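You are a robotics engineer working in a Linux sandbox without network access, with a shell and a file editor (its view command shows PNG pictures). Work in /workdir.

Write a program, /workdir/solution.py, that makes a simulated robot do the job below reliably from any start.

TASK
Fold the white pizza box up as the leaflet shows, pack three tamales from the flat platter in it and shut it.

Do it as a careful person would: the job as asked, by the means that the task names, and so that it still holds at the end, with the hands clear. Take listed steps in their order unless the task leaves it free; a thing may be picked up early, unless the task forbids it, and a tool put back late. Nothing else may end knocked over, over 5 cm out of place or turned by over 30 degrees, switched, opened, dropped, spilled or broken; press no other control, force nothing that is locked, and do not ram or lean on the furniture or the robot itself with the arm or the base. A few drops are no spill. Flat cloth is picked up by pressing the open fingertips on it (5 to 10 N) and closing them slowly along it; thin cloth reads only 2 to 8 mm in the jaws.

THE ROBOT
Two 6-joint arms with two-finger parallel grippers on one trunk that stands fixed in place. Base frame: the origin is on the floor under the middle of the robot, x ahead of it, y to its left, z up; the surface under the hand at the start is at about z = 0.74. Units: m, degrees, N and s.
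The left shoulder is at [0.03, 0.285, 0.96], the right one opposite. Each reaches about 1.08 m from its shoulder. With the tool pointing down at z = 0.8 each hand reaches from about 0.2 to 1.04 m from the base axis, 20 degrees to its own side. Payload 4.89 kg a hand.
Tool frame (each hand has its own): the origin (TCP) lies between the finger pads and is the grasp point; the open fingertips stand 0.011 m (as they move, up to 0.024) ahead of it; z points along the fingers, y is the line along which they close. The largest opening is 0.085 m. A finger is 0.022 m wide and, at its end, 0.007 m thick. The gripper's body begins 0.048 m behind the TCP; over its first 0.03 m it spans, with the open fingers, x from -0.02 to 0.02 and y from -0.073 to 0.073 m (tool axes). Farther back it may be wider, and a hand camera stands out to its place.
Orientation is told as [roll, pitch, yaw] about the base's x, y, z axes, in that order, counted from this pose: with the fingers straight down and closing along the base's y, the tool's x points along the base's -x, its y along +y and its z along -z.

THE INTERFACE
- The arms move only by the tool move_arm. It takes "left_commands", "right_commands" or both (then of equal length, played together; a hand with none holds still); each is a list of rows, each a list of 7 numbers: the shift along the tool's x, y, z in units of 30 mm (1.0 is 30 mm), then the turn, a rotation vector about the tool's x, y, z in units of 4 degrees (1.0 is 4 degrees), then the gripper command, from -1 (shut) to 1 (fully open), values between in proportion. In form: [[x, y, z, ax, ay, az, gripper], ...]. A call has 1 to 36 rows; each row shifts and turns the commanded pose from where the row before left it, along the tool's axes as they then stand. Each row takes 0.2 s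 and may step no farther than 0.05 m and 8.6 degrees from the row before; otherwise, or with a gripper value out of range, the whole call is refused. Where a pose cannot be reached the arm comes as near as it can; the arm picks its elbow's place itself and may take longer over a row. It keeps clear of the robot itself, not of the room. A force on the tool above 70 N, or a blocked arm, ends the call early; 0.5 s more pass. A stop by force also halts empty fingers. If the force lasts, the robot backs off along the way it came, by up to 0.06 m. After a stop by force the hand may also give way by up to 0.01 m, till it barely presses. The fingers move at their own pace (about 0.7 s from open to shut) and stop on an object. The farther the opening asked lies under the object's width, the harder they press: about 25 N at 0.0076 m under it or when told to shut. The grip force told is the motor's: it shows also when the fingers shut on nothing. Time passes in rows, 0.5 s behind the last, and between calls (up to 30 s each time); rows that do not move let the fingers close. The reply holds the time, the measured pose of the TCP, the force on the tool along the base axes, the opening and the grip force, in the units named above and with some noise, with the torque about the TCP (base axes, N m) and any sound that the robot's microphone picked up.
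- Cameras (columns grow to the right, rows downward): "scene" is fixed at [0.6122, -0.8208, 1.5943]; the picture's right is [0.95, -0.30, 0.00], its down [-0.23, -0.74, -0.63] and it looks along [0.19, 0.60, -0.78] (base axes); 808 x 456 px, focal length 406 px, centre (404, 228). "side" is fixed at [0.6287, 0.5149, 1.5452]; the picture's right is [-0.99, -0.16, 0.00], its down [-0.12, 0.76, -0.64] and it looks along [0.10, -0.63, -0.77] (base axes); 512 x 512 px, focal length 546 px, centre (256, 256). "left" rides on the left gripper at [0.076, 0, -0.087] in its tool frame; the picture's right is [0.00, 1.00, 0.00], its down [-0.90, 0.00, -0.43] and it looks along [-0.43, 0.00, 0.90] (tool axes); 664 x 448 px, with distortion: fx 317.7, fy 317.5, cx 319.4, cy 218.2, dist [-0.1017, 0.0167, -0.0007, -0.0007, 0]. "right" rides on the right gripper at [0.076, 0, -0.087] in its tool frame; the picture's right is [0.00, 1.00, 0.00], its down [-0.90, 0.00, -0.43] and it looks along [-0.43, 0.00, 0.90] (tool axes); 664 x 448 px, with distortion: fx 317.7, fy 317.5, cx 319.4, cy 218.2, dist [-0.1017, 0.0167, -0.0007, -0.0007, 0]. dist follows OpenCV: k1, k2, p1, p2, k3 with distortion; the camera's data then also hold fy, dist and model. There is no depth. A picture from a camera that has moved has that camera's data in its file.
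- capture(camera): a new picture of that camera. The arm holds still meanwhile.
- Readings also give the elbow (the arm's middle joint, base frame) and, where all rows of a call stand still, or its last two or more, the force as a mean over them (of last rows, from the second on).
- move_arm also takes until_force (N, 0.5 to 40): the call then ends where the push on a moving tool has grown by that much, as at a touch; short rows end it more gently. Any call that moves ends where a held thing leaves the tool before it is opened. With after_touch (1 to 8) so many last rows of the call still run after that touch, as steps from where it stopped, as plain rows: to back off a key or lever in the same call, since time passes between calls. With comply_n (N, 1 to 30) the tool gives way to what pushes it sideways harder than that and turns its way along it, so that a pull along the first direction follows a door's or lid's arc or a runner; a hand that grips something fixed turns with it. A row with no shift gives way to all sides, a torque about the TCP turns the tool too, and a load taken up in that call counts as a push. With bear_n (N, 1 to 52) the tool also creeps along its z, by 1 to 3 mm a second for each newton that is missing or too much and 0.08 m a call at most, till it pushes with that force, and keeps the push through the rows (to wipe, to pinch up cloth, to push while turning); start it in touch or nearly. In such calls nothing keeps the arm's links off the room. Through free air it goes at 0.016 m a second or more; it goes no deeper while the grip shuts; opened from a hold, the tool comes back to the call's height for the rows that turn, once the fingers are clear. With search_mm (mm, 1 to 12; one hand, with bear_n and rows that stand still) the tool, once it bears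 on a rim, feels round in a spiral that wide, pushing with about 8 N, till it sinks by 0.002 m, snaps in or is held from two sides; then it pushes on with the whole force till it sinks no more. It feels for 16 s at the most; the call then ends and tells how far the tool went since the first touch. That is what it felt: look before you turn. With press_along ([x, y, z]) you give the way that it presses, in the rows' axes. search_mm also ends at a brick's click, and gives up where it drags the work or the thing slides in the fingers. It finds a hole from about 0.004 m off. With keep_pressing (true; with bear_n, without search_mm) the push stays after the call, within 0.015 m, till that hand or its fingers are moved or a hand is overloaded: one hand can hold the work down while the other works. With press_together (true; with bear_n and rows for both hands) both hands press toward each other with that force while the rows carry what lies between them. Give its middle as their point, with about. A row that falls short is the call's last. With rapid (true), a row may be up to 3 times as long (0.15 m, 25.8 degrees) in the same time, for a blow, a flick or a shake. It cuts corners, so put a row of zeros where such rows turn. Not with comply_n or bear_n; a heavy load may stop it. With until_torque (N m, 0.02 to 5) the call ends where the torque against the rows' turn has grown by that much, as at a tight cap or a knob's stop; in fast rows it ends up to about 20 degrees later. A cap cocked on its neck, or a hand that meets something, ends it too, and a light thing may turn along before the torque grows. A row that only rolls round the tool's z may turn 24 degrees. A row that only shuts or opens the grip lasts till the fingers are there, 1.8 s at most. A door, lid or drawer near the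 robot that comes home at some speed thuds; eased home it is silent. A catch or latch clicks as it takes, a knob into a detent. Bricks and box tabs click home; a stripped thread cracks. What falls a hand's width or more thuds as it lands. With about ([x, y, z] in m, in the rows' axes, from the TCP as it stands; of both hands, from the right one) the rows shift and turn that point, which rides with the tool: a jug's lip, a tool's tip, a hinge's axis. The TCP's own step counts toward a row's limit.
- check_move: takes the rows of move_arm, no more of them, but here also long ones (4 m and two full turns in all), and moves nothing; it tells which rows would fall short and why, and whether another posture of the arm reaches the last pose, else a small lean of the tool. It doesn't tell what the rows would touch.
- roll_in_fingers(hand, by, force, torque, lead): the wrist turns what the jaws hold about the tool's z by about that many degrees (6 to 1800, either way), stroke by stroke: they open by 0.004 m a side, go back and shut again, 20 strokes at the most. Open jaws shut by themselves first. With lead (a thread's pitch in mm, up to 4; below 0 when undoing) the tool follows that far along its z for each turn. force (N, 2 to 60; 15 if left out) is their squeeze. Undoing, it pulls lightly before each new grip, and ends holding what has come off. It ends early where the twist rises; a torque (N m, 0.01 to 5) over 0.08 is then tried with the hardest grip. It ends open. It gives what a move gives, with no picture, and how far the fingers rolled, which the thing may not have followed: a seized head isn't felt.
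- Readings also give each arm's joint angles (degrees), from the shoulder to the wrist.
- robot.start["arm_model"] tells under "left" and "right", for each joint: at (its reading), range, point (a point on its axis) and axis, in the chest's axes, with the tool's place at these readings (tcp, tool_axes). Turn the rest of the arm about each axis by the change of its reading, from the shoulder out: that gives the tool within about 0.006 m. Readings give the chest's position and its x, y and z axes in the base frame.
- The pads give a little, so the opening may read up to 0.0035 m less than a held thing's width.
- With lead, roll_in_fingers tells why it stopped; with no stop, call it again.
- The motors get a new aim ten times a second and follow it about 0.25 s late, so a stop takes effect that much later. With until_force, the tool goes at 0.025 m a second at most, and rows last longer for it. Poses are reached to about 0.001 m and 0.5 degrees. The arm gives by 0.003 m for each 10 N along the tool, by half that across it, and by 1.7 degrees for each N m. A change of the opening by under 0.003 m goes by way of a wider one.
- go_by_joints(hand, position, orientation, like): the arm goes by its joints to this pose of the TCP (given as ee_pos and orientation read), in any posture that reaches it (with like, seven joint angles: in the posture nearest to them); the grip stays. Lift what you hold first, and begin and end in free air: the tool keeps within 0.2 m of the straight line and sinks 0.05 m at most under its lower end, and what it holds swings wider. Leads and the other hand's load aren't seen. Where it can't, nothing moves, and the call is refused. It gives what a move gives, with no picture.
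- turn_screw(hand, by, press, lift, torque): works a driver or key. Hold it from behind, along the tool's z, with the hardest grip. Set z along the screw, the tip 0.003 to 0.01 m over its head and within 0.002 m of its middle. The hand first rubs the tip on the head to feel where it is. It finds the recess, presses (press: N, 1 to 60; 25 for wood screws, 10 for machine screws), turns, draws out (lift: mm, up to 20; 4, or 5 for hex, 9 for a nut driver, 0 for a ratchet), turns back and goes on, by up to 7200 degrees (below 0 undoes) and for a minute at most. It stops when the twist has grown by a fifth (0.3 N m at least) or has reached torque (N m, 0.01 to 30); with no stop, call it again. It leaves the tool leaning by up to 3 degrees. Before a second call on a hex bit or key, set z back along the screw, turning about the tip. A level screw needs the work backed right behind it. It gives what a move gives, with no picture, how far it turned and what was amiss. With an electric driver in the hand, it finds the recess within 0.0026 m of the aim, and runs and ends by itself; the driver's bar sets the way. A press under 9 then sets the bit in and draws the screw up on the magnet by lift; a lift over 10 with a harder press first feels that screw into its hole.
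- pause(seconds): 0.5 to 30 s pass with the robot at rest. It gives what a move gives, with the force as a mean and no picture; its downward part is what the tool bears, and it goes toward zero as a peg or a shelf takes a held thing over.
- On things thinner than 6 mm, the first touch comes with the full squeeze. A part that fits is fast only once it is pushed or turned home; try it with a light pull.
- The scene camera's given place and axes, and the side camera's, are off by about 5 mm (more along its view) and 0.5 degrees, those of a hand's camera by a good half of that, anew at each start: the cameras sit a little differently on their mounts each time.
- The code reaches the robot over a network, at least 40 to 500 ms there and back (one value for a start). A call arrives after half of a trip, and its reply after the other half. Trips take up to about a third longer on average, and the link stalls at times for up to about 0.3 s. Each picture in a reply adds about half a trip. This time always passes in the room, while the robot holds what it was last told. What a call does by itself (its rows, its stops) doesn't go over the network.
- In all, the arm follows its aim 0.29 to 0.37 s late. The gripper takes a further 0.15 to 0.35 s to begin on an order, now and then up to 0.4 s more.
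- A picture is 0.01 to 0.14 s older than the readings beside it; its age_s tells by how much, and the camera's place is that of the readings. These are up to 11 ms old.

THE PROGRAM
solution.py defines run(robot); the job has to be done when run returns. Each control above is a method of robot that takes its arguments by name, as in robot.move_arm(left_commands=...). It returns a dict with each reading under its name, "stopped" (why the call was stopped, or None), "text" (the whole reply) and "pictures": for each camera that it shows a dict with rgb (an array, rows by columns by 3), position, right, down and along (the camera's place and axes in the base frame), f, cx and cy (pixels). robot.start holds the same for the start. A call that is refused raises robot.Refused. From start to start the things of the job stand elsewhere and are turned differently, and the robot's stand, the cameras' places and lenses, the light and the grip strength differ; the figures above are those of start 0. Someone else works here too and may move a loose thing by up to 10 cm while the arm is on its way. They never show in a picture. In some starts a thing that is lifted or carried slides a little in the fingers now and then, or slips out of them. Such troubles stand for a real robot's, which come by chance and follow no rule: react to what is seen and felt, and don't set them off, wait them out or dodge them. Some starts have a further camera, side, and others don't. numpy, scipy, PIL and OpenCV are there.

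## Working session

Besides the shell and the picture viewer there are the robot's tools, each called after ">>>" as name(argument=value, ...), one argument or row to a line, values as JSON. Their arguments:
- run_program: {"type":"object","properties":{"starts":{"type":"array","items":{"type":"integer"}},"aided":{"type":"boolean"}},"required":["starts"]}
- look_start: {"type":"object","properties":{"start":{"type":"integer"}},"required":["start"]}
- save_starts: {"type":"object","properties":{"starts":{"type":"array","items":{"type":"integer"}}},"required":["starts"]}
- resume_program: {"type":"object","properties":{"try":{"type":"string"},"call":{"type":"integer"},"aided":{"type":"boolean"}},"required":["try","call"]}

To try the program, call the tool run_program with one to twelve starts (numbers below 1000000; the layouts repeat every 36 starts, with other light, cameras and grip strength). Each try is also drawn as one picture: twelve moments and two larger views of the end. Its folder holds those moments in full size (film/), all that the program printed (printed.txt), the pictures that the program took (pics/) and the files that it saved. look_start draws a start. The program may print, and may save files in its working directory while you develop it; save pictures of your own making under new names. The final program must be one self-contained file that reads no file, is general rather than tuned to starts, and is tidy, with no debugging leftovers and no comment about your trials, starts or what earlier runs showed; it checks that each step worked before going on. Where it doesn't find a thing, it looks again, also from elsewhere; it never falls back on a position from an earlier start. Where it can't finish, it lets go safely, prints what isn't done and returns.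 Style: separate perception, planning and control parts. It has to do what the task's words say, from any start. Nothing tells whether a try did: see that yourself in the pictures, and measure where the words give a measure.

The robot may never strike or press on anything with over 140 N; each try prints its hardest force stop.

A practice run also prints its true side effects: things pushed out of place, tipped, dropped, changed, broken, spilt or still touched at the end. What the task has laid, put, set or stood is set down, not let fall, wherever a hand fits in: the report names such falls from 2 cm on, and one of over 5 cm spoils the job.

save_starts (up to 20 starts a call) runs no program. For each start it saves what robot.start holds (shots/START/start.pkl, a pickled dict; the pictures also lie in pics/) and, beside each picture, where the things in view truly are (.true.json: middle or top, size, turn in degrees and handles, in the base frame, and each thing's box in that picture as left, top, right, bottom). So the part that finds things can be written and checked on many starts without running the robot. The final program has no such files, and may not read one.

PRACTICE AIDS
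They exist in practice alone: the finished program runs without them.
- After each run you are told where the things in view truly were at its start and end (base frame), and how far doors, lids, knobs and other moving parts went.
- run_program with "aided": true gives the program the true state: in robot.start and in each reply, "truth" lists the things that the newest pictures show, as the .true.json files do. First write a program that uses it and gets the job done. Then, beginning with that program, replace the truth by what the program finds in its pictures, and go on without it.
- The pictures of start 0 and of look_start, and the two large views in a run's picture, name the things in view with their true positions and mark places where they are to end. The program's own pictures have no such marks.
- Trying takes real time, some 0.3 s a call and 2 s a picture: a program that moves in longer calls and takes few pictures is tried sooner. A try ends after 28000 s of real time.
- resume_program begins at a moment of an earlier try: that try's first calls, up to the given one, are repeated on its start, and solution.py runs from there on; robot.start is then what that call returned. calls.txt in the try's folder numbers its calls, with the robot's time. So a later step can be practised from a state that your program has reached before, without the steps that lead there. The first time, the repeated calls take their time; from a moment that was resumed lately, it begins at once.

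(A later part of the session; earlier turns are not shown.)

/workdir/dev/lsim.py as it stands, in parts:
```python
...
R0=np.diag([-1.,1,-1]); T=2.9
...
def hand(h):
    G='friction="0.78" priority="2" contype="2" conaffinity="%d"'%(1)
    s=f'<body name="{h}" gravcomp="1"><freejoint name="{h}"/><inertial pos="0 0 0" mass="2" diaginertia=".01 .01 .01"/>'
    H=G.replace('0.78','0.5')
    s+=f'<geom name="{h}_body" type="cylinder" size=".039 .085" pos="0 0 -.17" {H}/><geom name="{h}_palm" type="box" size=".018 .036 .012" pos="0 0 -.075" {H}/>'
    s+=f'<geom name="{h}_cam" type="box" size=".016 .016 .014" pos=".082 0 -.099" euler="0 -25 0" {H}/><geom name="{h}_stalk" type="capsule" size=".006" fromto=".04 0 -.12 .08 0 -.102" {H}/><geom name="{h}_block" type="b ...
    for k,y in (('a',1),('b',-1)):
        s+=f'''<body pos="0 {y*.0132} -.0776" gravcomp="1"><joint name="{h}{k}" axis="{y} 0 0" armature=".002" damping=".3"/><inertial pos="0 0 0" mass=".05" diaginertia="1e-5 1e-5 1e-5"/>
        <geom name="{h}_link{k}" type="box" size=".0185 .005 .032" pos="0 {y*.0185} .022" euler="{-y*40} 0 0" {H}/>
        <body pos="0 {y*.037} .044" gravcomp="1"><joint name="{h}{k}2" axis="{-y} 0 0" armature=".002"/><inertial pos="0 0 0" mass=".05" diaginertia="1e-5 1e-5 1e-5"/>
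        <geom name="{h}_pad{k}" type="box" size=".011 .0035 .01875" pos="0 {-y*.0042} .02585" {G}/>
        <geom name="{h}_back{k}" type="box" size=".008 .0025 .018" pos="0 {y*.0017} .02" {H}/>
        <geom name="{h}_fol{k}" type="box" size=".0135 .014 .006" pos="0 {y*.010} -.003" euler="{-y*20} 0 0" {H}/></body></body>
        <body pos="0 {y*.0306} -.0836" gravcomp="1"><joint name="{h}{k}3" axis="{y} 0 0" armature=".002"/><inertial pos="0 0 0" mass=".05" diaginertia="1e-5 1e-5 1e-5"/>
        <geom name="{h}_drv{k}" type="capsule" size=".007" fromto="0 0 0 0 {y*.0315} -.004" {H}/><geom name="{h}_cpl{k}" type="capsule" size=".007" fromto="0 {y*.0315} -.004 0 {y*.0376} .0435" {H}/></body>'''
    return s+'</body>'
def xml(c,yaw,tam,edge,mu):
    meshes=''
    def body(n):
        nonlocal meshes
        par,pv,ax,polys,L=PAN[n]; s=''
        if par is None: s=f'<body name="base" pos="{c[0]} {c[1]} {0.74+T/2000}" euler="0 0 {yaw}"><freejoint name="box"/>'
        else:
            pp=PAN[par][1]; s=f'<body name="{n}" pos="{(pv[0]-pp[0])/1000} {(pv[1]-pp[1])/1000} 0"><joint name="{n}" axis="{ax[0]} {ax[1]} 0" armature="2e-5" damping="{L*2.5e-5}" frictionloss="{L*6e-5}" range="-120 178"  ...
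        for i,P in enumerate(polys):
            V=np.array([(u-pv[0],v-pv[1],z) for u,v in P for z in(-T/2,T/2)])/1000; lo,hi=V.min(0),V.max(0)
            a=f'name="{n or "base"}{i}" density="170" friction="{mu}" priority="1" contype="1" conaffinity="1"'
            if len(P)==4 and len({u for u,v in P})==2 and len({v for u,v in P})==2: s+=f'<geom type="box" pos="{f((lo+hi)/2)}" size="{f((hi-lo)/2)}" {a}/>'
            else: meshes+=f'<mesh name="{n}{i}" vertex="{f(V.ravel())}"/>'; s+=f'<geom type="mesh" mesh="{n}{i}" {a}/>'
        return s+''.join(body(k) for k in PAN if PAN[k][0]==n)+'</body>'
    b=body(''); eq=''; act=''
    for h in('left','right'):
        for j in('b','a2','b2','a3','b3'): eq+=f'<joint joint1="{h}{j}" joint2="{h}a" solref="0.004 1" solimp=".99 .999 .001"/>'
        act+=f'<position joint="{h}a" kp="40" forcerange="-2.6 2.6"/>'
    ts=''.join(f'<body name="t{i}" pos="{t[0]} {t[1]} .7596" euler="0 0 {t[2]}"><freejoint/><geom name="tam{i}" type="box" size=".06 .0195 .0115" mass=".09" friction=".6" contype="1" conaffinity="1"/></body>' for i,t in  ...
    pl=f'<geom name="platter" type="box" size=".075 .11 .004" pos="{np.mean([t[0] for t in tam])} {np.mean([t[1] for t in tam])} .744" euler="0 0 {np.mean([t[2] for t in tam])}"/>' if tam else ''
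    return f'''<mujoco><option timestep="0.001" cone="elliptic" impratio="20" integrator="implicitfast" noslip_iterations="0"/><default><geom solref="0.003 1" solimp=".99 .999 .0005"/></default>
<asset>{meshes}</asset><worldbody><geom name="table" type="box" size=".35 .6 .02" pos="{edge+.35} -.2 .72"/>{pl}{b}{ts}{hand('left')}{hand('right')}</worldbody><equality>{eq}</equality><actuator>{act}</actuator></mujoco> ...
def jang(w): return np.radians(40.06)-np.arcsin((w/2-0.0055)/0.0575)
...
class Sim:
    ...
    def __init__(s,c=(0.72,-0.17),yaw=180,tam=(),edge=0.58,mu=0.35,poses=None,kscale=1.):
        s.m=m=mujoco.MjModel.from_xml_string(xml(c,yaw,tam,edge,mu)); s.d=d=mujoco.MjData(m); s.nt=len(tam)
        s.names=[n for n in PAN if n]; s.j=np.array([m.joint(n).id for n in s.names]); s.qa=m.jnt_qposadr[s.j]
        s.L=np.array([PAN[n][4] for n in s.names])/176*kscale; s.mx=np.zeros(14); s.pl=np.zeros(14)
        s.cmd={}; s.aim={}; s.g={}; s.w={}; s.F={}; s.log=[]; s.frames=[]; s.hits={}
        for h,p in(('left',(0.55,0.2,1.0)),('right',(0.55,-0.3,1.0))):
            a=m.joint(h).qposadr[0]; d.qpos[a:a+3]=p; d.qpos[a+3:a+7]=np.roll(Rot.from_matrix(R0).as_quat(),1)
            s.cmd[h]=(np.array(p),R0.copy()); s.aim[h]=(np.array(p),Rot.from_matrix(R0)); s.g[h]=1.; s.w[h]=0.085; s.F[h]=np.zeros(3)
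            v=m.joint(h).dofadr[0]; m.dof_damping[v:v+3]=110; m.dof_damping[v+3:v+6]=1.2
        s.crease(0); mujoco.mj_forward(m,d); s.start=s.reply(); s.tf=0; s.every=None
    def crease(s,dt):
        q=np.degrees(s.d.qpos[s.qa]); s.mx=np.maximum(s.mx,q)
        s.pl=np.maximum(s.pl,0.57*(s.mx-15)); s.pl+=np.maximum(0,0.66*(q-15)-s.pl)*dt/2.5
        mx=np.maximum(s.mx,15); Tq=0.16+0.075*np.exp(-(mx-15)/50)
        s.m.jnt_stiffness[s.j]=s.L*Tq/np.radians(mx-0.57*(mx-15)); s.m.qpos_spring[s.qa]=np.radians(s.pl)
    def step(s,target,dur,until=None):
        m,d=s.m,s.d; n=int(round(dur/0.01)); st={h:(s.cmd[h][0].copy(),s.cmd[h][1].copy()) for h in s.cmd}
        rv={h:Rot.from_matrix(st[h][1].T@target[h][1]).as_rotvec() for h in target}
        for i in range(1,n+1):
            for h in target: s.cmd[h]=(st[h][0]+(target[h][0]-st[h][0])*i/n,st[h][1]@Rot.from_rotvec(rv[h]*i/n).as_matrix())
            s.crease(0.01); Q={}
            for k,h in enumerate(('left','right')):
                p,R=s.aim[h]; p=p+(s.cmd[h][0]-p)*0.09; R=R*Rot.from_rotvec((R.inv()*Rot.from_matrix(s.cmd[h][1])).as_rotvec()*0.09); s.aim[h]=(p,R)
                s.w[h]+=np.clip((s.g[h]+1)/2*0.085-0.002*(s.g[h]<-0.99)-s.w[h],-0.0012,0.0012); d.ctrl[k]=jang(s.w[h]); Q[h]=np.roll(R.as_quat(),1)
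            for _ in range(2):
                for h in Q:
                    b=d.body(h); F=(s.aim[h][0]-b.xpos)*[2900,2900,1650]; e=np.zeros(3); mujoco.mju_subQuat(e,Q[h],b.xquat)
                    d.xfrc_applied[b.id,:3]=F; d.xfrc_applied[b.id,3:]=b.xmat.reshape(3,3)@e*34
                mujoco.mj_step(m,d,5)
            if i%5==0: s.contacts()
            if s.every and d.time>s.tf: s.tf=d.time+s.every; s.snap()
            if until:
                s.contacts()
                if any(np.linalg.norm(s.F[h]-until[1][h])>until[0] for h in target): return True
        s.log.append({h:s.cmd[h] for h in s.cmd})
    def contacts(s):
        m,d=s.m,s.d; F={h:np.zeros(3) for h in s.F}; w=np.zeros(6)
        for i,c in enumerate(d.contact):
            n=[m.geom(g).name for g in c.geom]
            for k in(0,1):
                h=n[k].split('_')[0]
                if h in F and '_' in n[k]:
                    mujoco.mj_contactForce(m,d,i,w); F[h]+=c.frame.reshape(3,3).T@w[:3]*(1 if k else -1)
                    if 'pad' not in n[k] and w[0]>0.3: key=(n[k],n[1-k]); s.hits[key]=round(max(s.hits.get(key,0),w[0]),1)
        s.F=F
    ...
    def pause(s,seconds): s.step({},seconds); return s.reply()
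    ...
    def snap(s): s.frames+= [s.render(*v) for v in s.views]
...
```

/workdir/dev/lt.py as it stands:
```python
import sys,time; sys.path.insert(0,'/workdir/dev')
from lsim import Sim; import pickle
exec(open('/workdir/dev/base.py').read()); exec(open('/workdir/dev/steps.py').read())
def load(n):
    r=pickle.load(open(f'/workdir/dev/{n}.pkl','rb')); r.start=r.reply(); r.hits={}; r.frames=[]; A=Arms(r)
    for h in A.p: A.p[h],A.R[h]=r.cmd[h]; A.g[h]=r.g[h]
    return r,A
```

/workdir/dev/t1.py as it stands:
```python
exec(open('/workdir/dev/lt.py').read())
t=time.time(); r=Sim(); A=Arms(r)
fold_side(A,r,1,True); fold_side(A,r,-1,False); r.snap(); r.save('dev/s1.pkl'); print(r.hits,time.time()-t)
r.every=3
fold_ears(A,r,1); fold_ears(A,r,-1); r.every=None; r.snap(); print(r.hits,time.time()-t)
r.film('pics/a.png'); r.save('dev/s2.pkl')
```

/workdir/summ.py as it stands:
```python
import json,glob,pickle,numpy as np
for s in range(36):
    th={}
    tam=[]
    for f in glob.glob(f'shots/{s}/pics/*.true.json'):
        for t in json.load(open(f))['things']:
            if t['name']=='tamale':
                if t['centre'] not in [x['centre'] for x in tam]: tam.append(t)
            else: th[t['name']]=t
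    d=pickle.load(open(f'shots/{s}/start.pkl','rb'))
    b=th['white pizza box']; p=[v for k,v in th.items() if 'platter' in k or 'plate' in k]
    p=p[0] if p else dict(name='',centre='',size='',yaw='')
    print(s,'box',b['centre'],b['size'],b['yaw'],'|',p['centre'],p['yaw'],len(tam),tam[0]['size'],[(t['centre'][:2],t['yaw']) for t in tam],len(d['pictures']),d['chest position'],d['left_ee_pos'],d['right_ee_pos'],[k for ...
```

View /workdir/start0/pics/000_scene.png

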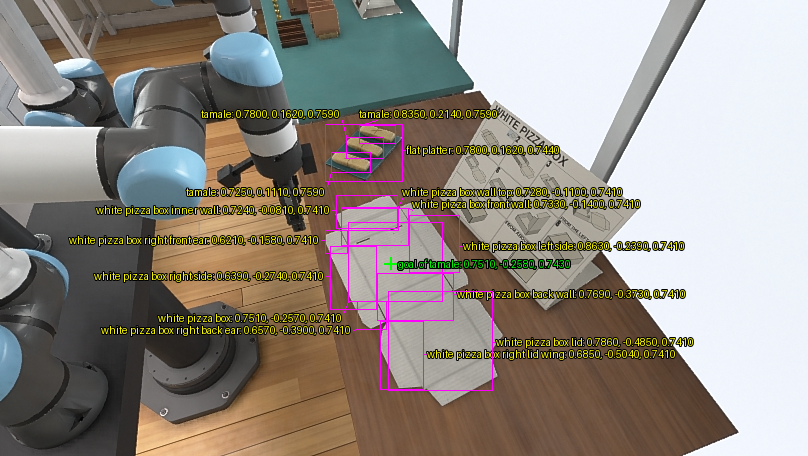

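View /workdir/pics/a.png

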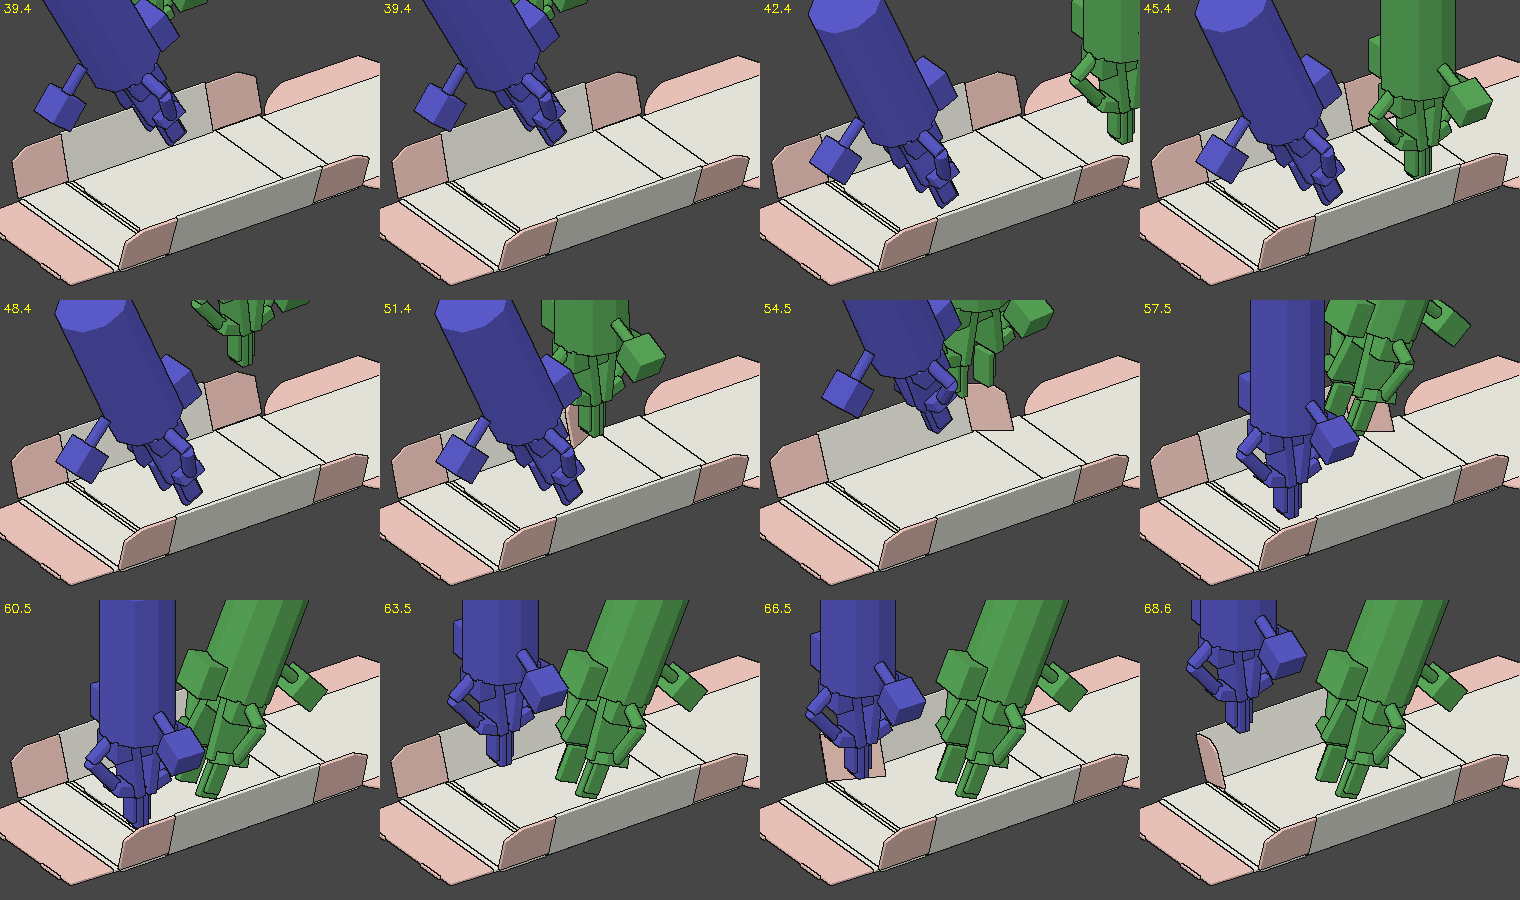

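```bash
cd /workdir; python3 summ.py; ls pics; cat shots/0/pics/000_scene.true.json | python3 -c "
import json,sys
d=json.load(sys.stdin)
for t in (d if isinstance(d,list) else d['things']): print(json.dumps(t))"
```

```text
0 box [0.751, -0.257, 0.741] [0.173, 0.183, 0.003] -171.0 | [0.78, 0.162, 0.744] 133.0 3 [0.12, 0.039, 0.023] [([0.725, 0.111], 137.0), ([0.835, 0.214], 136.0), ([0.78, 0.162], 131.0)] 4 [0.0, -0.0, 0.9599] [0.5314, 0.1788, 1.0105] [0.5643, -0.2994, 1.0512] []
1 box [0.76, -0.084, 0.741] [0.173, 0.183, 0.003] 160.0 | [0.82, 0.311, 0.744] -54.0 3 [0.12, 0.039, 0.023] [([0.881, 0.356], -50.0), ([0.76, 0.267], -51.0), ([0.82, 0.311], -56.0)] 4 [-0.0001, 0.0001, 0.9598] [0.5721, 0.2899, 1.0164] [0.5446, -0.1329, 1.0027] []
2 box [0.845, -0.123, 0.741] [0.173, 0.183, 0.003] 146.0 |   3 [0.12, 0.039, 0.023] [([0.917, 0.254], 141.0), ([0.868, 0.198], 136.0), ([0.818, 0.142], 142.0)] 4 [-0.0001, 0.0, 0.96] [0.5252, 0.1958, 1.0545] [0.5155, -0.2206, 1.013] []
3 box [0.781, -0.102, 0.741] [0.173, 0.183, 0.003] 146.0 | [0.85, 0.202, 0.744] 111.0 3 [0.12, 0.039, 0.023] [([0.78, 0.176], 115.0), ([0.92, 0.229], 114.0), ([0.85, 0.202], 109.0)] 4 [-0.0, -0.0001, 0.96] [0.6691, 0.3885, 1.0068] [0.5456, -0.2357, 1.0416] []
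4 box [0.825, -0.168, 0.741] [0.173, 0.183, 0.003] 178.0 |   3 [0.12, 0.039, 0.023] [([0.856, 0.215], 35.0), ([0.901, 0.155], 40.0), ([0.81, 0.275], 41.0)] 4 [-0.0, 0.0, 0.96] [0.5118, 0.2287, 1.0339] [0.584, -0.1941, 1.0551] []
5 box [0.78, 0.052, 0.741] [0.173, 0.183, 0.003] 175.0 |   3 [0.12, 0.039, 0.023] [([0.982, 0.244], -162.0), ([0.964, 0.317], -168.0), ([0.946, 0.389], -163.0)] 4 [0.0003, -0.0001, 0.96] [0.4958, 0.3912, 0.9871] [0.5582, -0.0516, 1.0506] []
6 box [0.745, -0.103, 0.741] [0.173, 0.183, 0.003] 165.0 |   3 [0.12, 0.039, 0.023] [([0.925, 0.29], 140.0), ([0.823, 0.181], 141.0), ([0.874, 0.235], 135.0)] 4 [0.0002, 0.0001, 0.9599] [0.5064, 0.2402, 1.0164] [0.549, -0.1129, 1.0527] []
7 box [0.763, -0.062, 0.741] [0.173, 0.183, 0.003] -160.0 | [0.844, 0.299, 0.744] -114.0 3 [0.12, 0.039, 0.023] [([0.776, 0.33], -111.0), ([0.844, 0.299], -116.0), ([0.913, 0.268], -110.0)] 4 [-0.0001, 0.0001, 0.9601] [0.6058, 0.4012, 1.041] [0.5538, -0.0873, 1.0387] []
8 box [0.812, -0.187, 0.741] [0.173, 0.183, 0.003] 144.0 |   3 [0.12, 0.039, 0.023] [([0.769, 0.152], -144.0), ([0.69, 0.279], -145.0), ([0.729, 0.215], -150.0)] 4 [0.0002, -0.0, 0.96] [0.6192, 0.3929, 1.0748] [0.6819, -0.2135, 0.9787] []
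9 box [0.841, -0.178, 0.741] [0.173, 0.183, 0.003] 158.0 |   3 [0.12, 0.039, 0.023] [([0.851, 0.237], -131.0), ([0.793, 0.284], -126.0), ([0.909, 0.19], -125.0)] 4 [0.0001, 0.0, 0.9601] [0.3824, 0.6265, 0.9979] [0.5882, -0.2345, 1.0523] []
10 box [0.71, -0.215, 0.741] [0.173, 0.183, 0.003] 173.0 |   3 [0.12, 0.039, 0.023] [([0.843, 0.136], 18.0), ([0.868, 0.065], 23.0), ([0.818, 0.207], 24.0)] 4 [-0.0, -0.0002, 0.9599] [0.5973, 0.2706, 1.0071] [0.7014, -0.334, 0.9965] []
11 box [0.795, -0.225, 0.741] [0.173, 0.183, 0.003] 174.0 | [0.882, 0.183, 0.744] -21.0 3 [0.12, 0.039, 0.023] [([0.854, 0.113], -18.0), ([0.882, 0.183], -23.0), ([0.909, 0.253], -17.0)] 4 [-0.0001, -0.0001, 0.96] [0.7098, 0.2846, 0.9986] [0.5784, -0.297, 0.983] []
12 box [0.769, -0.18, 0.741] [0.173, 0.183, 0.003] -151.0 | [0.82, 0.175, 0.744] 40.0 3 [0.12, 0.039, 0.023] [([0.772, 0.233], 44.0), ([0.82, 0.175], 38.0), ([0.868, 0.118], 43.0)] 4 [-0.0002, -0.0001, 0.9601] [0.6829, 0.2983, 1.0708] [0.5958, -0.3122, 1.0391] []
13 box [0.737, -0.105, 0.741] [0.173, 0.183, 0.003] -171.0 |   3 [0.12, 0.039, 0.023] [([0.891, 0.323], -17.0), ([0.864, 0.253], -23.0), ([0.837, 0.183], -18.0)] 4 [-0.0, -0.0001, 0.96] [0.6641, 0.3475, 1.074] [0.63, -0.1436, 1.0482] []
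14 box [0.697, -0.225, 0.741] [0.173, 0.183, 0.003] 163.0 | [0.863, 0.139, 0.744] -117.0 3 [0.12, 0.039, 0.023] [([0.863, 0.139], -119.0), ([0.93, 0.104], -113.0), ([0.796, 0.174], -114.0)] 4 [-0.0001, 0.0001, 0.96] [0.6916, 0.2782, 0.9997] [0.6415, -0.2836, 1.0781] []
15 box [0.779, -0.097, 0.741] [0.173, 0.183, 0.003] -158.0 |   3 [0.12, 0.039, 0.023] [([0.92, 0.119], -29.0), ([0.999, 0.246], -28.0), ([0.96, 0.182], -34.0)] 4 [0.0002, -0.0001, 0.9601] [0.562, 0.3241, 1.0154] [0.5353, -0.1664, 1.0642] []
16 box [0.859, -0.248, 0.741] [0.173, 0.183, 0.003] 180.0 | [0.754, 0.193, 0.744] -170.0 3 [0.12, 0.039, 0.023] [([0.754, 0.193], -172.0), ([0.767, 0.119], -166.0), ([0.741, 0.266], -167.0)] 4 [-0.0002, 0.0002, 0.96] [0.6576, 0.3017, 1.0128] [0.5654, -0.1998, 1.0443] []
17 box [0.819, -0.176, 0.741] [0.173, 0.183, 0.003] 165.0 | [0.882, 0.234, 0.744] 154.0 3 [0.12, 0.039, 0.023] [([0.916, 0.302], 157.0), ([0.882, 0.234], 152.0), ([0.849, 0.167], 158.0)] 4 [-0.0, 0.0002, 0.96] [0.6043, 0.2422, 1.0632] [0.6249, -0.2288, 1.0479] []
18 box [0.743, -0.191, 0.741] [0.173, 0.183, 0.003] -164.0 | [0.812, 0.19, 0.744] 57.0 3 [0.12, 0.039, 0.023] [([0.812, 0.19], 55.0), ([0.749, 0.231], 61.0), ([0.874, 0.149], 60.0)] 4 [0.0001, -0.0001, 0.9601] [0.6698, 0.2768, 1.0557] [0.5666, -0.2563, 1.0682] []
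19 box [0.821, -0.1, 0.741] [0.173, 0.183, 0.003] -175.0 | [0.82, 0.263, 0.744] -132.0 3 [0.12, 0.039, 0.023] [([0.764, 0.313], -129.0), ([0.82, 0.263], -134.0), ([0.875, 0.212], -128.0)] 4 [-0.0, 0.0001, 0.96] [0.557, 0.3304, 1.0579] [0.5439, -0.1359, 1.0559] []
20 box [0.794, -0.188, 0.741] [0.173, 0.183, 0.003] -154.0 | [0.806, 0.188, 0.744] -118.0 3 [0.12, 0.039, 0.023] [([0.74, 0.223], -115.0), ([0.872, 0.152], -114.0), ([0.806, 0.188], -120.0)] 4 [-0.0, 0.0, 0.96] [0.6023, 0.3538, 1.0338] [0.5343, -0.17, 1.0176] []
21 box [0.749, -0.223, 0.741] [0.173, 0.183, 0.003] 165.0 |   3 [0.12, 0.039, 0.023] [([0.779, 0.173], -24.0), ([0.807, 0.242], -18.0), ([0.751, 0.103], -19.0)] 4 [0.0002, -0.0002, 0.9601] [0.5725, 0.2624, 1.0761] [0.5805, -0.3179, 0.99] []
22 box [0.793, -0.224, 0.741] [0.173, 0.183, 0.003] 177.0 |   3 [0.12, 0.039, 0.023] [([0.834, 0.169], -49.0), ([0.888, 0.22], -43.0), ([0.779, 0.117], -44.0)] 4 [0.0, -0.0, 0.96] [0.6046, 0.2883, 1.081] [0.6138, -0.3107, 1.009] []
23 box [0.771, -0.221, 0.741] [0.173, 0.183, 0.003] 137.0 | [0.844, 0.148, 0.744] -99.0 3 [0.12, 0.039, 0.023] [([0.918, 0.137], -95.0), ([0.844, 0.148], -101.0), ([0.769, 0.16], -96.0)] 4 [0.0001, -0.0002, 0.9599] [0.55, 0.2647, 1.0209] [0.5701, -0.3311, 0.9878] []
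24 box [0.724, -0.243, 0.741] [0.173, 0.183, 0.003] 168.0 |   3 [0.12, 0.039, 0.023] [([0.947, 0.201], 128.0), ([0.824, 0.115], 129.0), ([0.886, 0.158], 123.0)] 4 [0.0001, 0.0001, 0.96] [0.6902, 0.2927, 1.0437] [0.5637, -0.2307, 0.9736] []
25 box [0.713, -0.234, 0.741] [0.173, 0.183, 0.003] 147.0 | [0.76, 0.198, 0.744] 115.0 3 [0.12, 0.039, 0.023] [([0.76, 0.198], 113.0), ([0.692, 0.167], 119.0), ([0.828, 0.229], 118.0)] 4 [0.0001, 0.0, 0.96] [0.704, 0.3169, 0.9785] [0.7096, -0.2541, 0.9844] []
26 box [0.794, -0.102, 0.741] [0.173, 0.183, 0.003] -174.0 | [0.952, 0.258, 0.744] 121.0 3 [0.12, 0.039, 0.023] [([0.952, 0.258], 119.0), ([0.888, 0.219], 125.0), ([1.016, 0.296], 124.0)] 4 [-0.0001, -0.0, 0.96] [0.6667, 0.4415, 1.0122] [0.5471, -0.1224, 1.0544] []
27 box [0.771, -0.14, 0.741] [0.173, 0.183, 0.003] -180.0 | [0.808, 0.215, 0.744] 34.0 3 [0.12, 0.039, 0.023] [([0.808, 0.215], 32.0), ([0.767, 0.277], 38.0), ([0.85, 0.152], 37.0)] 4 [-0.0001, 0.0001, 0.96] [0.7306, 0.3342, 0.986] [0.536, -0.1635, 1.0421] []
28 box [0.775, -0.2, 0.741] [0.173, 0.183, 0.003] 172.0 | [0.73, 0.178, 0.744] -21.0 3 [0.12, 0.039, 0.023] [([0.703, 0.108], -18.0), ([0.757, 0.248], -17.0), ([0.73, 0.178], -23.0)] 4 [-0.0, -0.0, 0.96] [0.6556, 0.3763, 0.9926] [0.6714, -0.2328, 0.9869] []
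29 box [0.753, -0.199, 0.741] [0.173, 0.183, 0.003] 0.0 | [0.881, 0.248, 0.744] 85.0 3 [0.12, 0.039, 0.023] [([0.956, 0.241], 88.0), ([0.881, 0.248], 83.0), ([0.806, 0.256], 89.0)] 4 [-0.0001, 0.0001, 0.9602] [0.6097, 0.3408, 0.9985] [0.5089, -0.2348, 1.0712] []
30 box [0.835, -0.236, 0.741] [0.173, 0.183, 0.003] 176.0 | [0.847, 0.149, 0.744] -40.0 3 [0.12, 0.039, 0.023] [([0.847, 0.149], -42.0), ([0.799, 0.092], -37.0), ([0.895, 0.207], -36.0)] 4 [0.0001, -0.0, 0.9597] [0.5775, 0.2405, 0.9864] [0.5682, -0.2287, 1.0311] []
31 box [0.736, -0.179, 0.741] [0.173, 0.183, 0.003] -170.0 | [0.851, 0.2, 0.744] -162.0 3 [0.12, 0.039, 0.023] [([0.851, 0.2], -164.0), ([0.828, 0.272], -159.0), ([0.875, 0.129], -158.0)] 4 [-0.0001, -0.0, 0.9599] [0.581, 0.2344, 0.9764] [0.6089, -0.1847, 1.0007] []
32 box [0.775, -0.036, 0.741] [0.173, 0.183, 0.003] -148.0 |   3 [0.12, 0.039, 0.023] [([0.908, 0.3], -170.0), ([0.917, 0.226], -175.0), ([0.926, 0.151], -169.0)] 4 [-0.0001, 0.0, 0.9599] [0.5391, 0.3303, 1.0437] [0.5921, -0.1555, 0.999] []
33 box [0.74, -0.155, 0.741] [0.173, 0.183, 0.003] -178.0 |   3 [0.12, 0.039, 0.023] [([0.783, 0.27], -125.0), ([0.901, 0.178], -124.0), ([0.842, 0.224], -130.0)] 4 [0.0001, -0.0001, 0.9599] [0.5679, 0.219, 0.9758] [0.6281, -0.2044, 0.9733] []
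34 box [0.789, -0.215, 0.741] [0.173, 0.183, 0.003] 166.0 | [0.755, 0.154, 0.744] 82.0 3 [0.12, 0.039, 0.023] [([0.829, 0.144], 85.0), ([0.755, 0.154], 80.0), ([0.681, 0.164], 86.0)] 4 [-0.0, 0.0001, 0.9601] [0.542, 0.1434, 1.0629] [0.5157, -0.3064, 1.0321] []
35 box [0.788, -0.103, 0.741] [0.173, 0.183, 0.003] 143.0 | [0.763, 0.229, 0.744] -33.0 3 [0.12, 0.039, 0.023] [([0.722, 0.166], -30.0), ([0.804, 0.292], -29.0), ([0.763, 0.229], -35.0)] 4 [0.0002, 0.0001, 0.9598] [0.5565, 0.3612, 0.9924] [0.7202, -0.2319, 0.9755] []
a.png
all0.png
all1.png
all2.png
l002.png
l004.png
l007.png
l009.png
r.png
{"name": "white pizza box", "centre": [0.751, -0.257, 0.741], "size": [0.173, 0.183, 0.003], "yaw": -171.0, "tilt": 0, "foot_top_z": [0.74, 0.743], "box": [348, 222, 442, 301]}
{"name": "tamale", "centre": [0.725, 0.111, 0.759], "size": [0.12, 0.039, 0.023], "yaw": 137.0, "tilt": 0, "foot_top_z": [0.748, 0.771], "box": [331, 152, 370, 172]}
{"name": "white pizza box inside", "top": [0.751, -0.258, 0.743], "size": [0.146, 0.146], "yaw": -171.0}
{"name": "tamale", "centre": [0.835, 0.214, 0.759], "size": [0.12, 0.039, 0.023], "yaw": 136.0, "tilt": 0, "foot_top_z": [0.748, 0.771], "box": [359, 125, 395, 143]}
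{"name": "tamale", "centre": [0.78, 0.162, 0.759], "size": [0.12, 0.039, 0.023], "yaw": 131.0, "tilt": 0, "foot_top_z": [0.748, 0.771], "box": [346, 137, 383, 158]}
{"name": "white pizza box right side", "centre": [0.639, -0.274, 0.741], "moves": "turns", "axis": [-0.15, 0.99, 0.0], "pivot": [0.665, -0.27, 0.741], "now": 0.0, "shut_open": [90.0, 0.0], "box": [330, 246, 376, 309]}
{"name": "white pizza box right back ear", "centre": [0.657, -0.39, 0.741], "handles": [[0.665, -0.412, 0.741]], "moves": "turns", "axis": [-0.99, -0.15, 0.0], "pivot": [0.652, -0.361, 0.741], "now": 0.0, "shut_open": [90.0, 0.0], "box": [357, 301, 386, 329]}
{"name": "white pizza box right front ear", "centre": [0.621, -0.158, 0.741], "handles": [[0.622, -0.135, 0.741]], "moves": "turns", "axis": [0.99, 0.15, 0.0], "pivot": [0.625, -0.187, 0.741], "now": -0.0, "shut_open": [90.0, 0.0], "box": [325, 230, 347, 253]}
{"name": "flat platter", "centre": [0.78, 0.162, 0.744], "size": [0.15, 0.22, 0.008], "yaw": 133.0, "tilt": 0, "foot_top_z": [0.74, 0.748], "box": [325, 124, 402, 181]}
{"name": "white pizza box back wall", "centre": [0.769, -0.373, 0.741], "moves": "turns", "axis": [-0.99, -0.15, 0.0], "pivot": [0.765, -0.347, 0.741], "now": -0.0, "shut_open": [90.0, 0.0], "box": [377, 273, 453, 320]}
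{"name": "white pizza box front wall", "centre": [0.733, -0.14, 0.741], "moves": "turns", "axis": [0.99, 0.15, 0.0], "pivot": [0.737, -0.166, 0.741], "now": -0.0, "shut_open": [90.0, 0.0], "box": [341, 208, 408, 245]}
{"name": "white pizza box right lid wing", "centre": [0.685, -0.504, 0.741], "handles": [[0.671, -0.519, 0.741]], "moves": "turns", "axis": [-0.15, 0.99, 0.0], "pivot": [0.705, -0.498, 0.741], "now": 0.0, "shut_open": [90.0, 0.0], "box": [380, 321, 423, 389]}
{"name": "white pizza box wall top", "centre": [0.728, -0.11, 0.741], "moves": "turns", "axis": [0.99, 0.15, 0.0], "pivot": [0.729, -0.114, 0.741], "now": -0.0, "shut_open": [90.0, 0.0], "box": [341, 207, 398, 230]}
{"name": "white pizza box inner wall", "centre": [0.724, -0.081, 0.741], "handles": [[0.721, -0.063, 0.741]], "moves": "turns", "axis": [0.99, 0.15, 0.0], "pivot": [0.728, -0.107, 0.741], "now": -0.0, "shut_open": [90.0, 0.0], "box": [336, 195, 397, 228]}
{"name": "white pizza box lid", "centre": [0.786, -0.485, 0.741], "moves": "turns", "axis": [-0.99, -0.15, 0.0], "pivot": [0.773, -0.399, 0.741], "now": 0.0, "shut_open": [90.0, 0.0], "box": [388, 291, 492, 390]}
{"name": "white pizza box left side", "centre": [0.863, -0.239, 0.741], "moves": "turns", "axis": [0.15, -0.99, 0.0], "pivot": [0.836, -0.243, 0.741], "now": 0.0, "shut_open": [90.0, 0.0], "box": [409, 215, 459, 272]}
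```

```bash
cd /workdir; cat > /tmp/p.py <<'E'
exec(open('/workdir/dev/lt.py').read())
import mujoco,cProfile
r,A=load('s2')
t=time.time(); mujoco.mj_step(r.m,r.d,1000); print(time.time()-t,r.d.ncon,r.d.nefc,r.d.solver_niter[:1])
t=time.time(); r.pause(1); print(time.time()-t)
E
python3 /tmp/p.py; python3 - <<'E'
import pickle
s=pickle.load(open('/workdir/shots/0/start.pkl','rb'))
print(s.keys())
import pprint; pprint.pprint(s['arm_model'],width=200)
print(s['text'][:1500])
E
ls runs/010_start0 runs/010_start0/film; cat runs/010_start0/calls.txt | cut -c1-200 | head -40
```

```text
0.9186131954193115 51 177 [2]
0.8941624164581299
dict_keys(['stopped', 'text', 'time_s', 'left_ee_pos', 'left_orientation', 'left_ft_force', 'left_torque', 'left_opening', 'left_grip_force', 'left_joint angles', 'left_elbow', 'right_ee_pos', 'right_orientation', 'right_ft_force', 'right_torque', 'right_opening', 'right_grip_force', 'right_joint angles', 'right_elbow', 'chest position', 'chest axes', 'pictures', 'arm_model'])
{'left': {'at': [12.43, 5.73, 0.0, 103.68, 109.41, 90.0, 12.43],
          'axis': [[0.0, 0.0, -1.0], [0.2153, 0.9765, 0.0], [0.0, 0.0, 0.0], [0.2153, 0.9765, 0.0], [-0.2153, -0.9765, 0.0], [0.9765, -0.2153, 0.0], [0.0, 0.0, 1.0]],
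          'point': [[0.06, 0.42, 0.0], [0.0303, 0.2852, 0.0], [0.0303, 0.2852, 0.0], [0.0999, 0.404, 0.4229], [0.461, 0.3244, 0.2926], [0.4336, 0.2004, 0.2926], [0.5313, 0.1789, 0.1926]],
          'range': [[-170.0, 170.0], [-95.0, 112.0], [0.0, 0.0], [2.0, 164.0], [-66.0, 273.0], [-170.0, 170.0], [-175.0, 175.0]],
          'slides': [False, False, False, False, False, False, False],
          'tcp': [0.5313, 0.1789, 0.0506],
          'tool_axes': [[-1.0, 0.0001, 0.0], [0.0001, 1.0, 0.0], [0.0, 0.0, -1.0]]},
 'right': {'at': [-1.53, 2.66, 0.0, 100.85, 103.51, 90.0, -1.53],
           'axis': [[0.0, 0.0, 1.0], [0.0268, 0.9996, 0.0], [0.0, 0.0, 0.0], [0.0268, 0.9996, 0.0], [-0.0268, -0.9996, 0.0], [-0.9996, 0.0268, -0.0001], [0.0001, 0.0, -1.0]],
           'point': [[0.06, -0.42, 0.0], [0.0637, -0.2821, 0.0], [0.0637, -0.2821, 0.0], [0.0799, -0.4135, 0.4245], [0.4609, -0.4237, 0.333], [0.4643, -0.2968, 0.333], [0.5643, -0.2995, 0.233]],
           'range': [[-170.0, 170.0], [-95.0, 112.0], [0.0, 0.0], [2.0, 164.0], [-66.0, 273.0], [-170.0, 170.0], [-175.0, 175.0]],
           'slides': [False, False, False, False, False, False, False],
           'tcp': [0.5643, -0.2995, 0.0909],
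           'tool_axes': [[-1.0, 0.0, -0.0001], [0.0, 1.0, 0.0], [0.0001, 0.0, -1.0]]}}
time_s: 0.0
left_ee_pos: [0.5314, 0.1788, 1.0105]
left_orientation: [0.0, 0.0, 0.0]
left_ft_force: [0.2, -0.2, -0.2]
left_torque: [0.01, 0.0, -0.02]
left_opening: 0.0852
left_grip_force: 0.0
left_joint angles: [12.4, 5.7, 0.0, 103.7, 109.4, 90.0, 12.4]
left_elbow: [0.1003, 0.4053, 1.3835]
right_ee_pos: [0.5643, -0.2994, 1.0512]
right_orientation: [0.0, 0.0, 0.0]
right_ft_force: [-0.1, 0.1, -0.6]
right_torque: [-0.05, 0.0, -0.03]
right_opening: 0.085
right_grip_force: 0.2
right_joint angles: [-1.5, 2.7, 0.0, 100.9, 103.5, 90.0, -1.5]
right_elbow: [0.081, -0.4135, 1.3841]
chest position: [0.0, -0.0, 0.9599]
chest axes: [[1.0, 0.0, 0.0], [0.0, 1.0, 0.0], [0.0, 0.0, 1.0]]
runs/010_start0:
calls.txt
film
film.png
pics
printed.txt
solution.py

runs/010_start0/film:
00_0s.png
01_7s.png
02_13s.png
03_25s.png
04_35s.png
05_41s.png
06_48s.png
07_54s.png
08_59s.png
09_66s.png
10_72s.png
11_72s.png
1 3.8 s move_arm
2 6.9 s move_arm
3 8.4 s move_arm
4 11.1 s move_arm
5 13.2 s move_arm
6 16.5 s move_arm
7 18.4 s move_arm
8 19.9 s move_arm
9 21.4 s move_arm
10 22.9 s move_arm
11 24.8 s move_arm
12 25.9 s move_arm
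13 27.1 s move_arm
14 35.1 s move_arm
15 41.4 s move_arm
16 42.9 s move_arm
17 45.6 s move_arm
18 47.7 s move_arm
19 51.0 s move_arm
20 53.5 s move_arm
21 59.1 s pause
22 61.0 s move_arm
23 62.1 s move_arm
24 63.5 s move_arm
25 65.8 s move_arm
26 65.9 s capture
27 66.1 s capture
28 68.7 s move_arm
29 68.8 s capture
30 72.0 s move_arm
31 72.1 s capture
```

```bash
cd /workdir; cat > /tmp/p.py <<'E'
exec(open('/workdir/dev/lt.py').read())
import mujoco
print(mujoco.__version__)
r,A=load('s2'); m,d=r.m,r.d
for fn in ('mj_kinematics','mj_comPos','mj_collision','mj_makeConstraint','mj_fwdPosition','mj_fwdVelocity','mj_fwdConstraint','mj_forward'):
    t=time.time()
    for i in range(300): getattr(mujoco,fn)(m,d)
    print(fn,(time.time()-t)/300*1000)
print(m.nv,m.opt.jacobian)
for j in (0,1):
  for cone in (0,1):
    m.opt.jacobian=j; m.opt.cone=cone
    t=time.time(); mujoco.mj_step(r.m,r.d,500); print(j,cone,(time.time()-t)*2,d.solver_niter[:3])
E
python3 /tmp/p.py; nproc; uptime
```

```text
3.10.0
mj_kinematics 0.006694793701171875
mj_comPos 0.0023500124613444013
mj_collision 0.0687853495279948
mj_makeConstraint 0.03841320673624675
mj_fwdPosition 0.13252973556518555
mj_fwdVelocity 0.015226999918619791
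mj_fwdConstraint 0.9484338760375977
mj_forward 1.1294754346211753
44 2
0 0 0.5600094795227051 [10  1  0]
0 1 0.5204567909240723 [3 0 0]
1 0 0.29813098907470703 [2 1 0]
1 1 0.25390052795410156 [3 1 0]
2
 19:10:08 up  1:03,  0 users,  load average: 0.17, 0.20, 0.09
```

```bash
cd /workdir; python3 - <<'E'
s=open('dev/lsim.py').read()
s=s.replace('<option timestep="0.001"','<option timestep="0.002" jacobian="sparse"').replace('<geom solref="0.003 1"','<geom solref="0.004 1"')
old=s[s.index('    def step(s,target'):s.index('    def contacts(s)')]
new='''    def step(s,target,dur,until=None):
        m,d=s.m,s.d; n=int(round(dur/0.02)); st={h:(s.cmd[h][0].copy(),s.cmd[h][1].copy()) for h in s.cmd}
        def quat(R): q=np.zeros(4); mujoco.mju_mat2Quat(q,np.ascontiguousarray(R).ravel()); return q
        def sub(a,b): e=np.zeros(3); mujoco.mju_subQuat(e,a,b); return e
        def add(q,e): q=q.copy(); mujoco.mju_quatIntegrate(q,e,1.); return q
        q0={h:quat(st[h][1]) for h in st}; rv={h:sub(quat(target[h][1]),q0[h]) for h in target}; B={h:d.body(h) for h in st}; K=np.array([2900,2900,1650.])
        for i in range(1,n+1):
            s.crease(0.02)
            for k,h in enumerate(('left','right')):
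                cp,cq=(st[h][0]+(target[h][0]-st[h][0])*i/n,add(q0[h],rv[h]*i/n)) if h in target else (st[h][0],q0[h])
                p,q=s.aim[h]; s.aim[h]=(p+(cp-p)*0.15,add(q,sub(cq,q)*0.15))
                s.w[h]+=min(.0024,max(-.0024,(s.g[h]+1)/2*0.085-0.002*(s.g[h]<-0.99)-s.w[h])); d.ctrl[k]=jang(s.w[h])
            for _ in range(2):
                for h,b in B.items():
                    b.xfrc_applied[:3]=(s.aim[h][0]-b.xpos)*K; b.xfrc_applied[3:]=b.xmat.reshape(3,3)@sub(s.aim[h][1],b.xquat)*34
                mujoco.mj_step(m,d,5)
            if i%5==0: s.contacts()
            if s.every and d.time>s.tf: s.tf=d.time+s.every; s.snap()
            if until:
                s.contacts()
                if any(np.linalg.norm(s.F[h]-until[1][h])>until[0] for h in target): return True
        s.cmd.update(target); s.log.append({h:s.cmd[h] for h in s.cmd})
'''
s=s.replace(old,new).replace("s.aim[h]=(np.array(p),Rot.from_matrix(R0))","s.aim[h]=(np.array(p),np.roll(Rot.from_matrix(R0).as_quat(),1))")
s=s.replace('''        for i,c in enumerate(d.contact):
            n=[m.geom(g).name for g in c.geom]
''','''        if not hasattr(s,'gn'): s.gn=[m.geom(g).name for g in range(m.ngeom)]; s.ish=np.array(['_' in n for n in s.gn])
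        G=d.contact.geom
        for i in np.nonzero(s.ish[G].any(1))[0] if len(G) else []:
            c=d.contact[int(i)]; n=[s.gn[g] for g in G[i]]
''')
s=s.replace('''mass="2" diaginertia=".01 .01 .01"''','''mass="2" diaginertia=".02 .02 .02"''').replace('m.dof_damping[v+3:v+6]=1.2','m.dof_damping[v+3:v+6]=1.6').replace('m.dof_damping[v:v+3]=110','m.dof_damping[v:v+3]=130')
open('dev/lsim.py','w').write(s)
E
python3 dev/t1.py
```

```text
[lift] t=7.6 box=[0.721, -0.17, 0.741] -179 t0 RS=55 | FL [12.6, 0.7, 36.3] FR [-12.2, -2.5, 10.3] z 0.7689 0.8086 
[rel] t=9.2 box=[0.721, -0.17, 0.741] -179 t0 RS=23 | FL [0.8, 0.6, 21.5] FR [0.0, 0.0, 0.0] z 0.769 0.7681 
[held] t=17.4 box=[0.724, -0.17, 0.741] -179 t0 RS=126 RB=-5 RF=-4 | FL [2.4, 0.7, 21.5] FR [-10.7, -1.1, 7.9] z 0.7689 0.7933 
[rel] t=19.0 box=[0.724, -0.17, 0.741] -179 t0 RS=76 | FL [2.4, 0.6, 21.5] FR [0.0, 0.0, 0.0] z 0.7689 0.8438 
[lift] t=26.6 box=[0.723, -0.17, 0.741] -179 t0 RS=73 LS=55 | FL [-12.6, 0.4, 36.3] FR [12.2, -2.3, 10.3] z 0.7689 0.8086 
[rel] t=28.2 box=[0.723, -0.17, 0.741] -179 t0 RS=73 LS=23 | FL [-0.8, 0.5, 21.5] FR [0.0, 0.0, 0.0] z 0.769 0.7681 
[held] t=36.4 box=[0.72, -0.17, 0.741] -180 t0 RS=72 LS=126 LB=-5 LF=-4 | FL [-2.3, 0.5, 21.5] FR [10.4, -0.5, 7.6] z 0.7689 0.7931 
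[rel] t=38.0 box=[0.72, -0.17, 0.741] -180 t0 RS=72 LS=76 | FL [-2.3, 0.5, 21.5] FR [0.0, 0.0, 0.0] z 0.7689 0.8438 
{} 8.809473276138306
[ear] t=46.2 box=[0.718, -0.165, 0.741] 177 t0 RS=75 LS=72 | FL [-1.9, 0.8, 12.1] FR [0.0, 0.0, 0.0] z 0.769 0.786 
[rel] t=47.2 box=[0.718, -0.165, 0.741] 177 t0 RS=75 LS=72 | FL [-1.9, 0.8, 12.1] FR [0.0, 0.0, 0.0] z 0.769 0.8388 
[ear] t=51.8 box=[0.718, -0.165, 0.741] 177 t0 RS=74 LS=72 LB=149 | FL [-1.7, 0.8, 12.1] FR [-0.5, -1.3, 0.3] z 0.769 0.7862 
[rel] t=52.8 box=[0.718, -0.165, 0.741] 177 t0 RS=74 LS=68 LB=83 | FL [-1.7, 0.8, 12.1] FR [0.0, 0.0, 0.0] z 0.769 0.8388 
[ear] t=62.0 box=[0.718, -0.172, 0.741] -179 t0 RS=76 LS=71 LB=82 | FL [0.0, 0.0, 0.0] FR [-0.7, -2.9, 12.1] z 0.786 0.769 
[rel] t=63.0 box=[0.718, -0.172, 0.741] -179 t0 RS=75 LS=72 LB=82 | FL [0.0, 0.0, 0.0] FR [-0.7, -2.9, 12.1] z 0.8388 0.769 
[ear] t=67.6 box=[0.718, -0.172, 0.741] -179 t0 RS=74 LS=73 LB=82 LF=145 | FL [-0.4, 1.4, 0.3] FR [-0.7, -2.6, 12.1] z 0.7862 0.769 
[rel] t=68.6 box=[0.718, -0.172, 0.741] -179 t0 RS=74 LS=68 LB=82 LF=81 | FL [0.0, 0.0, 0.0] FR [-0.7, -2.6, 12.1] z 0.8388 0.769 
{('right_backa', 'left back ear0'): np.float64(3.6), ('left_backb', 'left front ear0'): np.float64(2.2)} 14.753847122192383
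```

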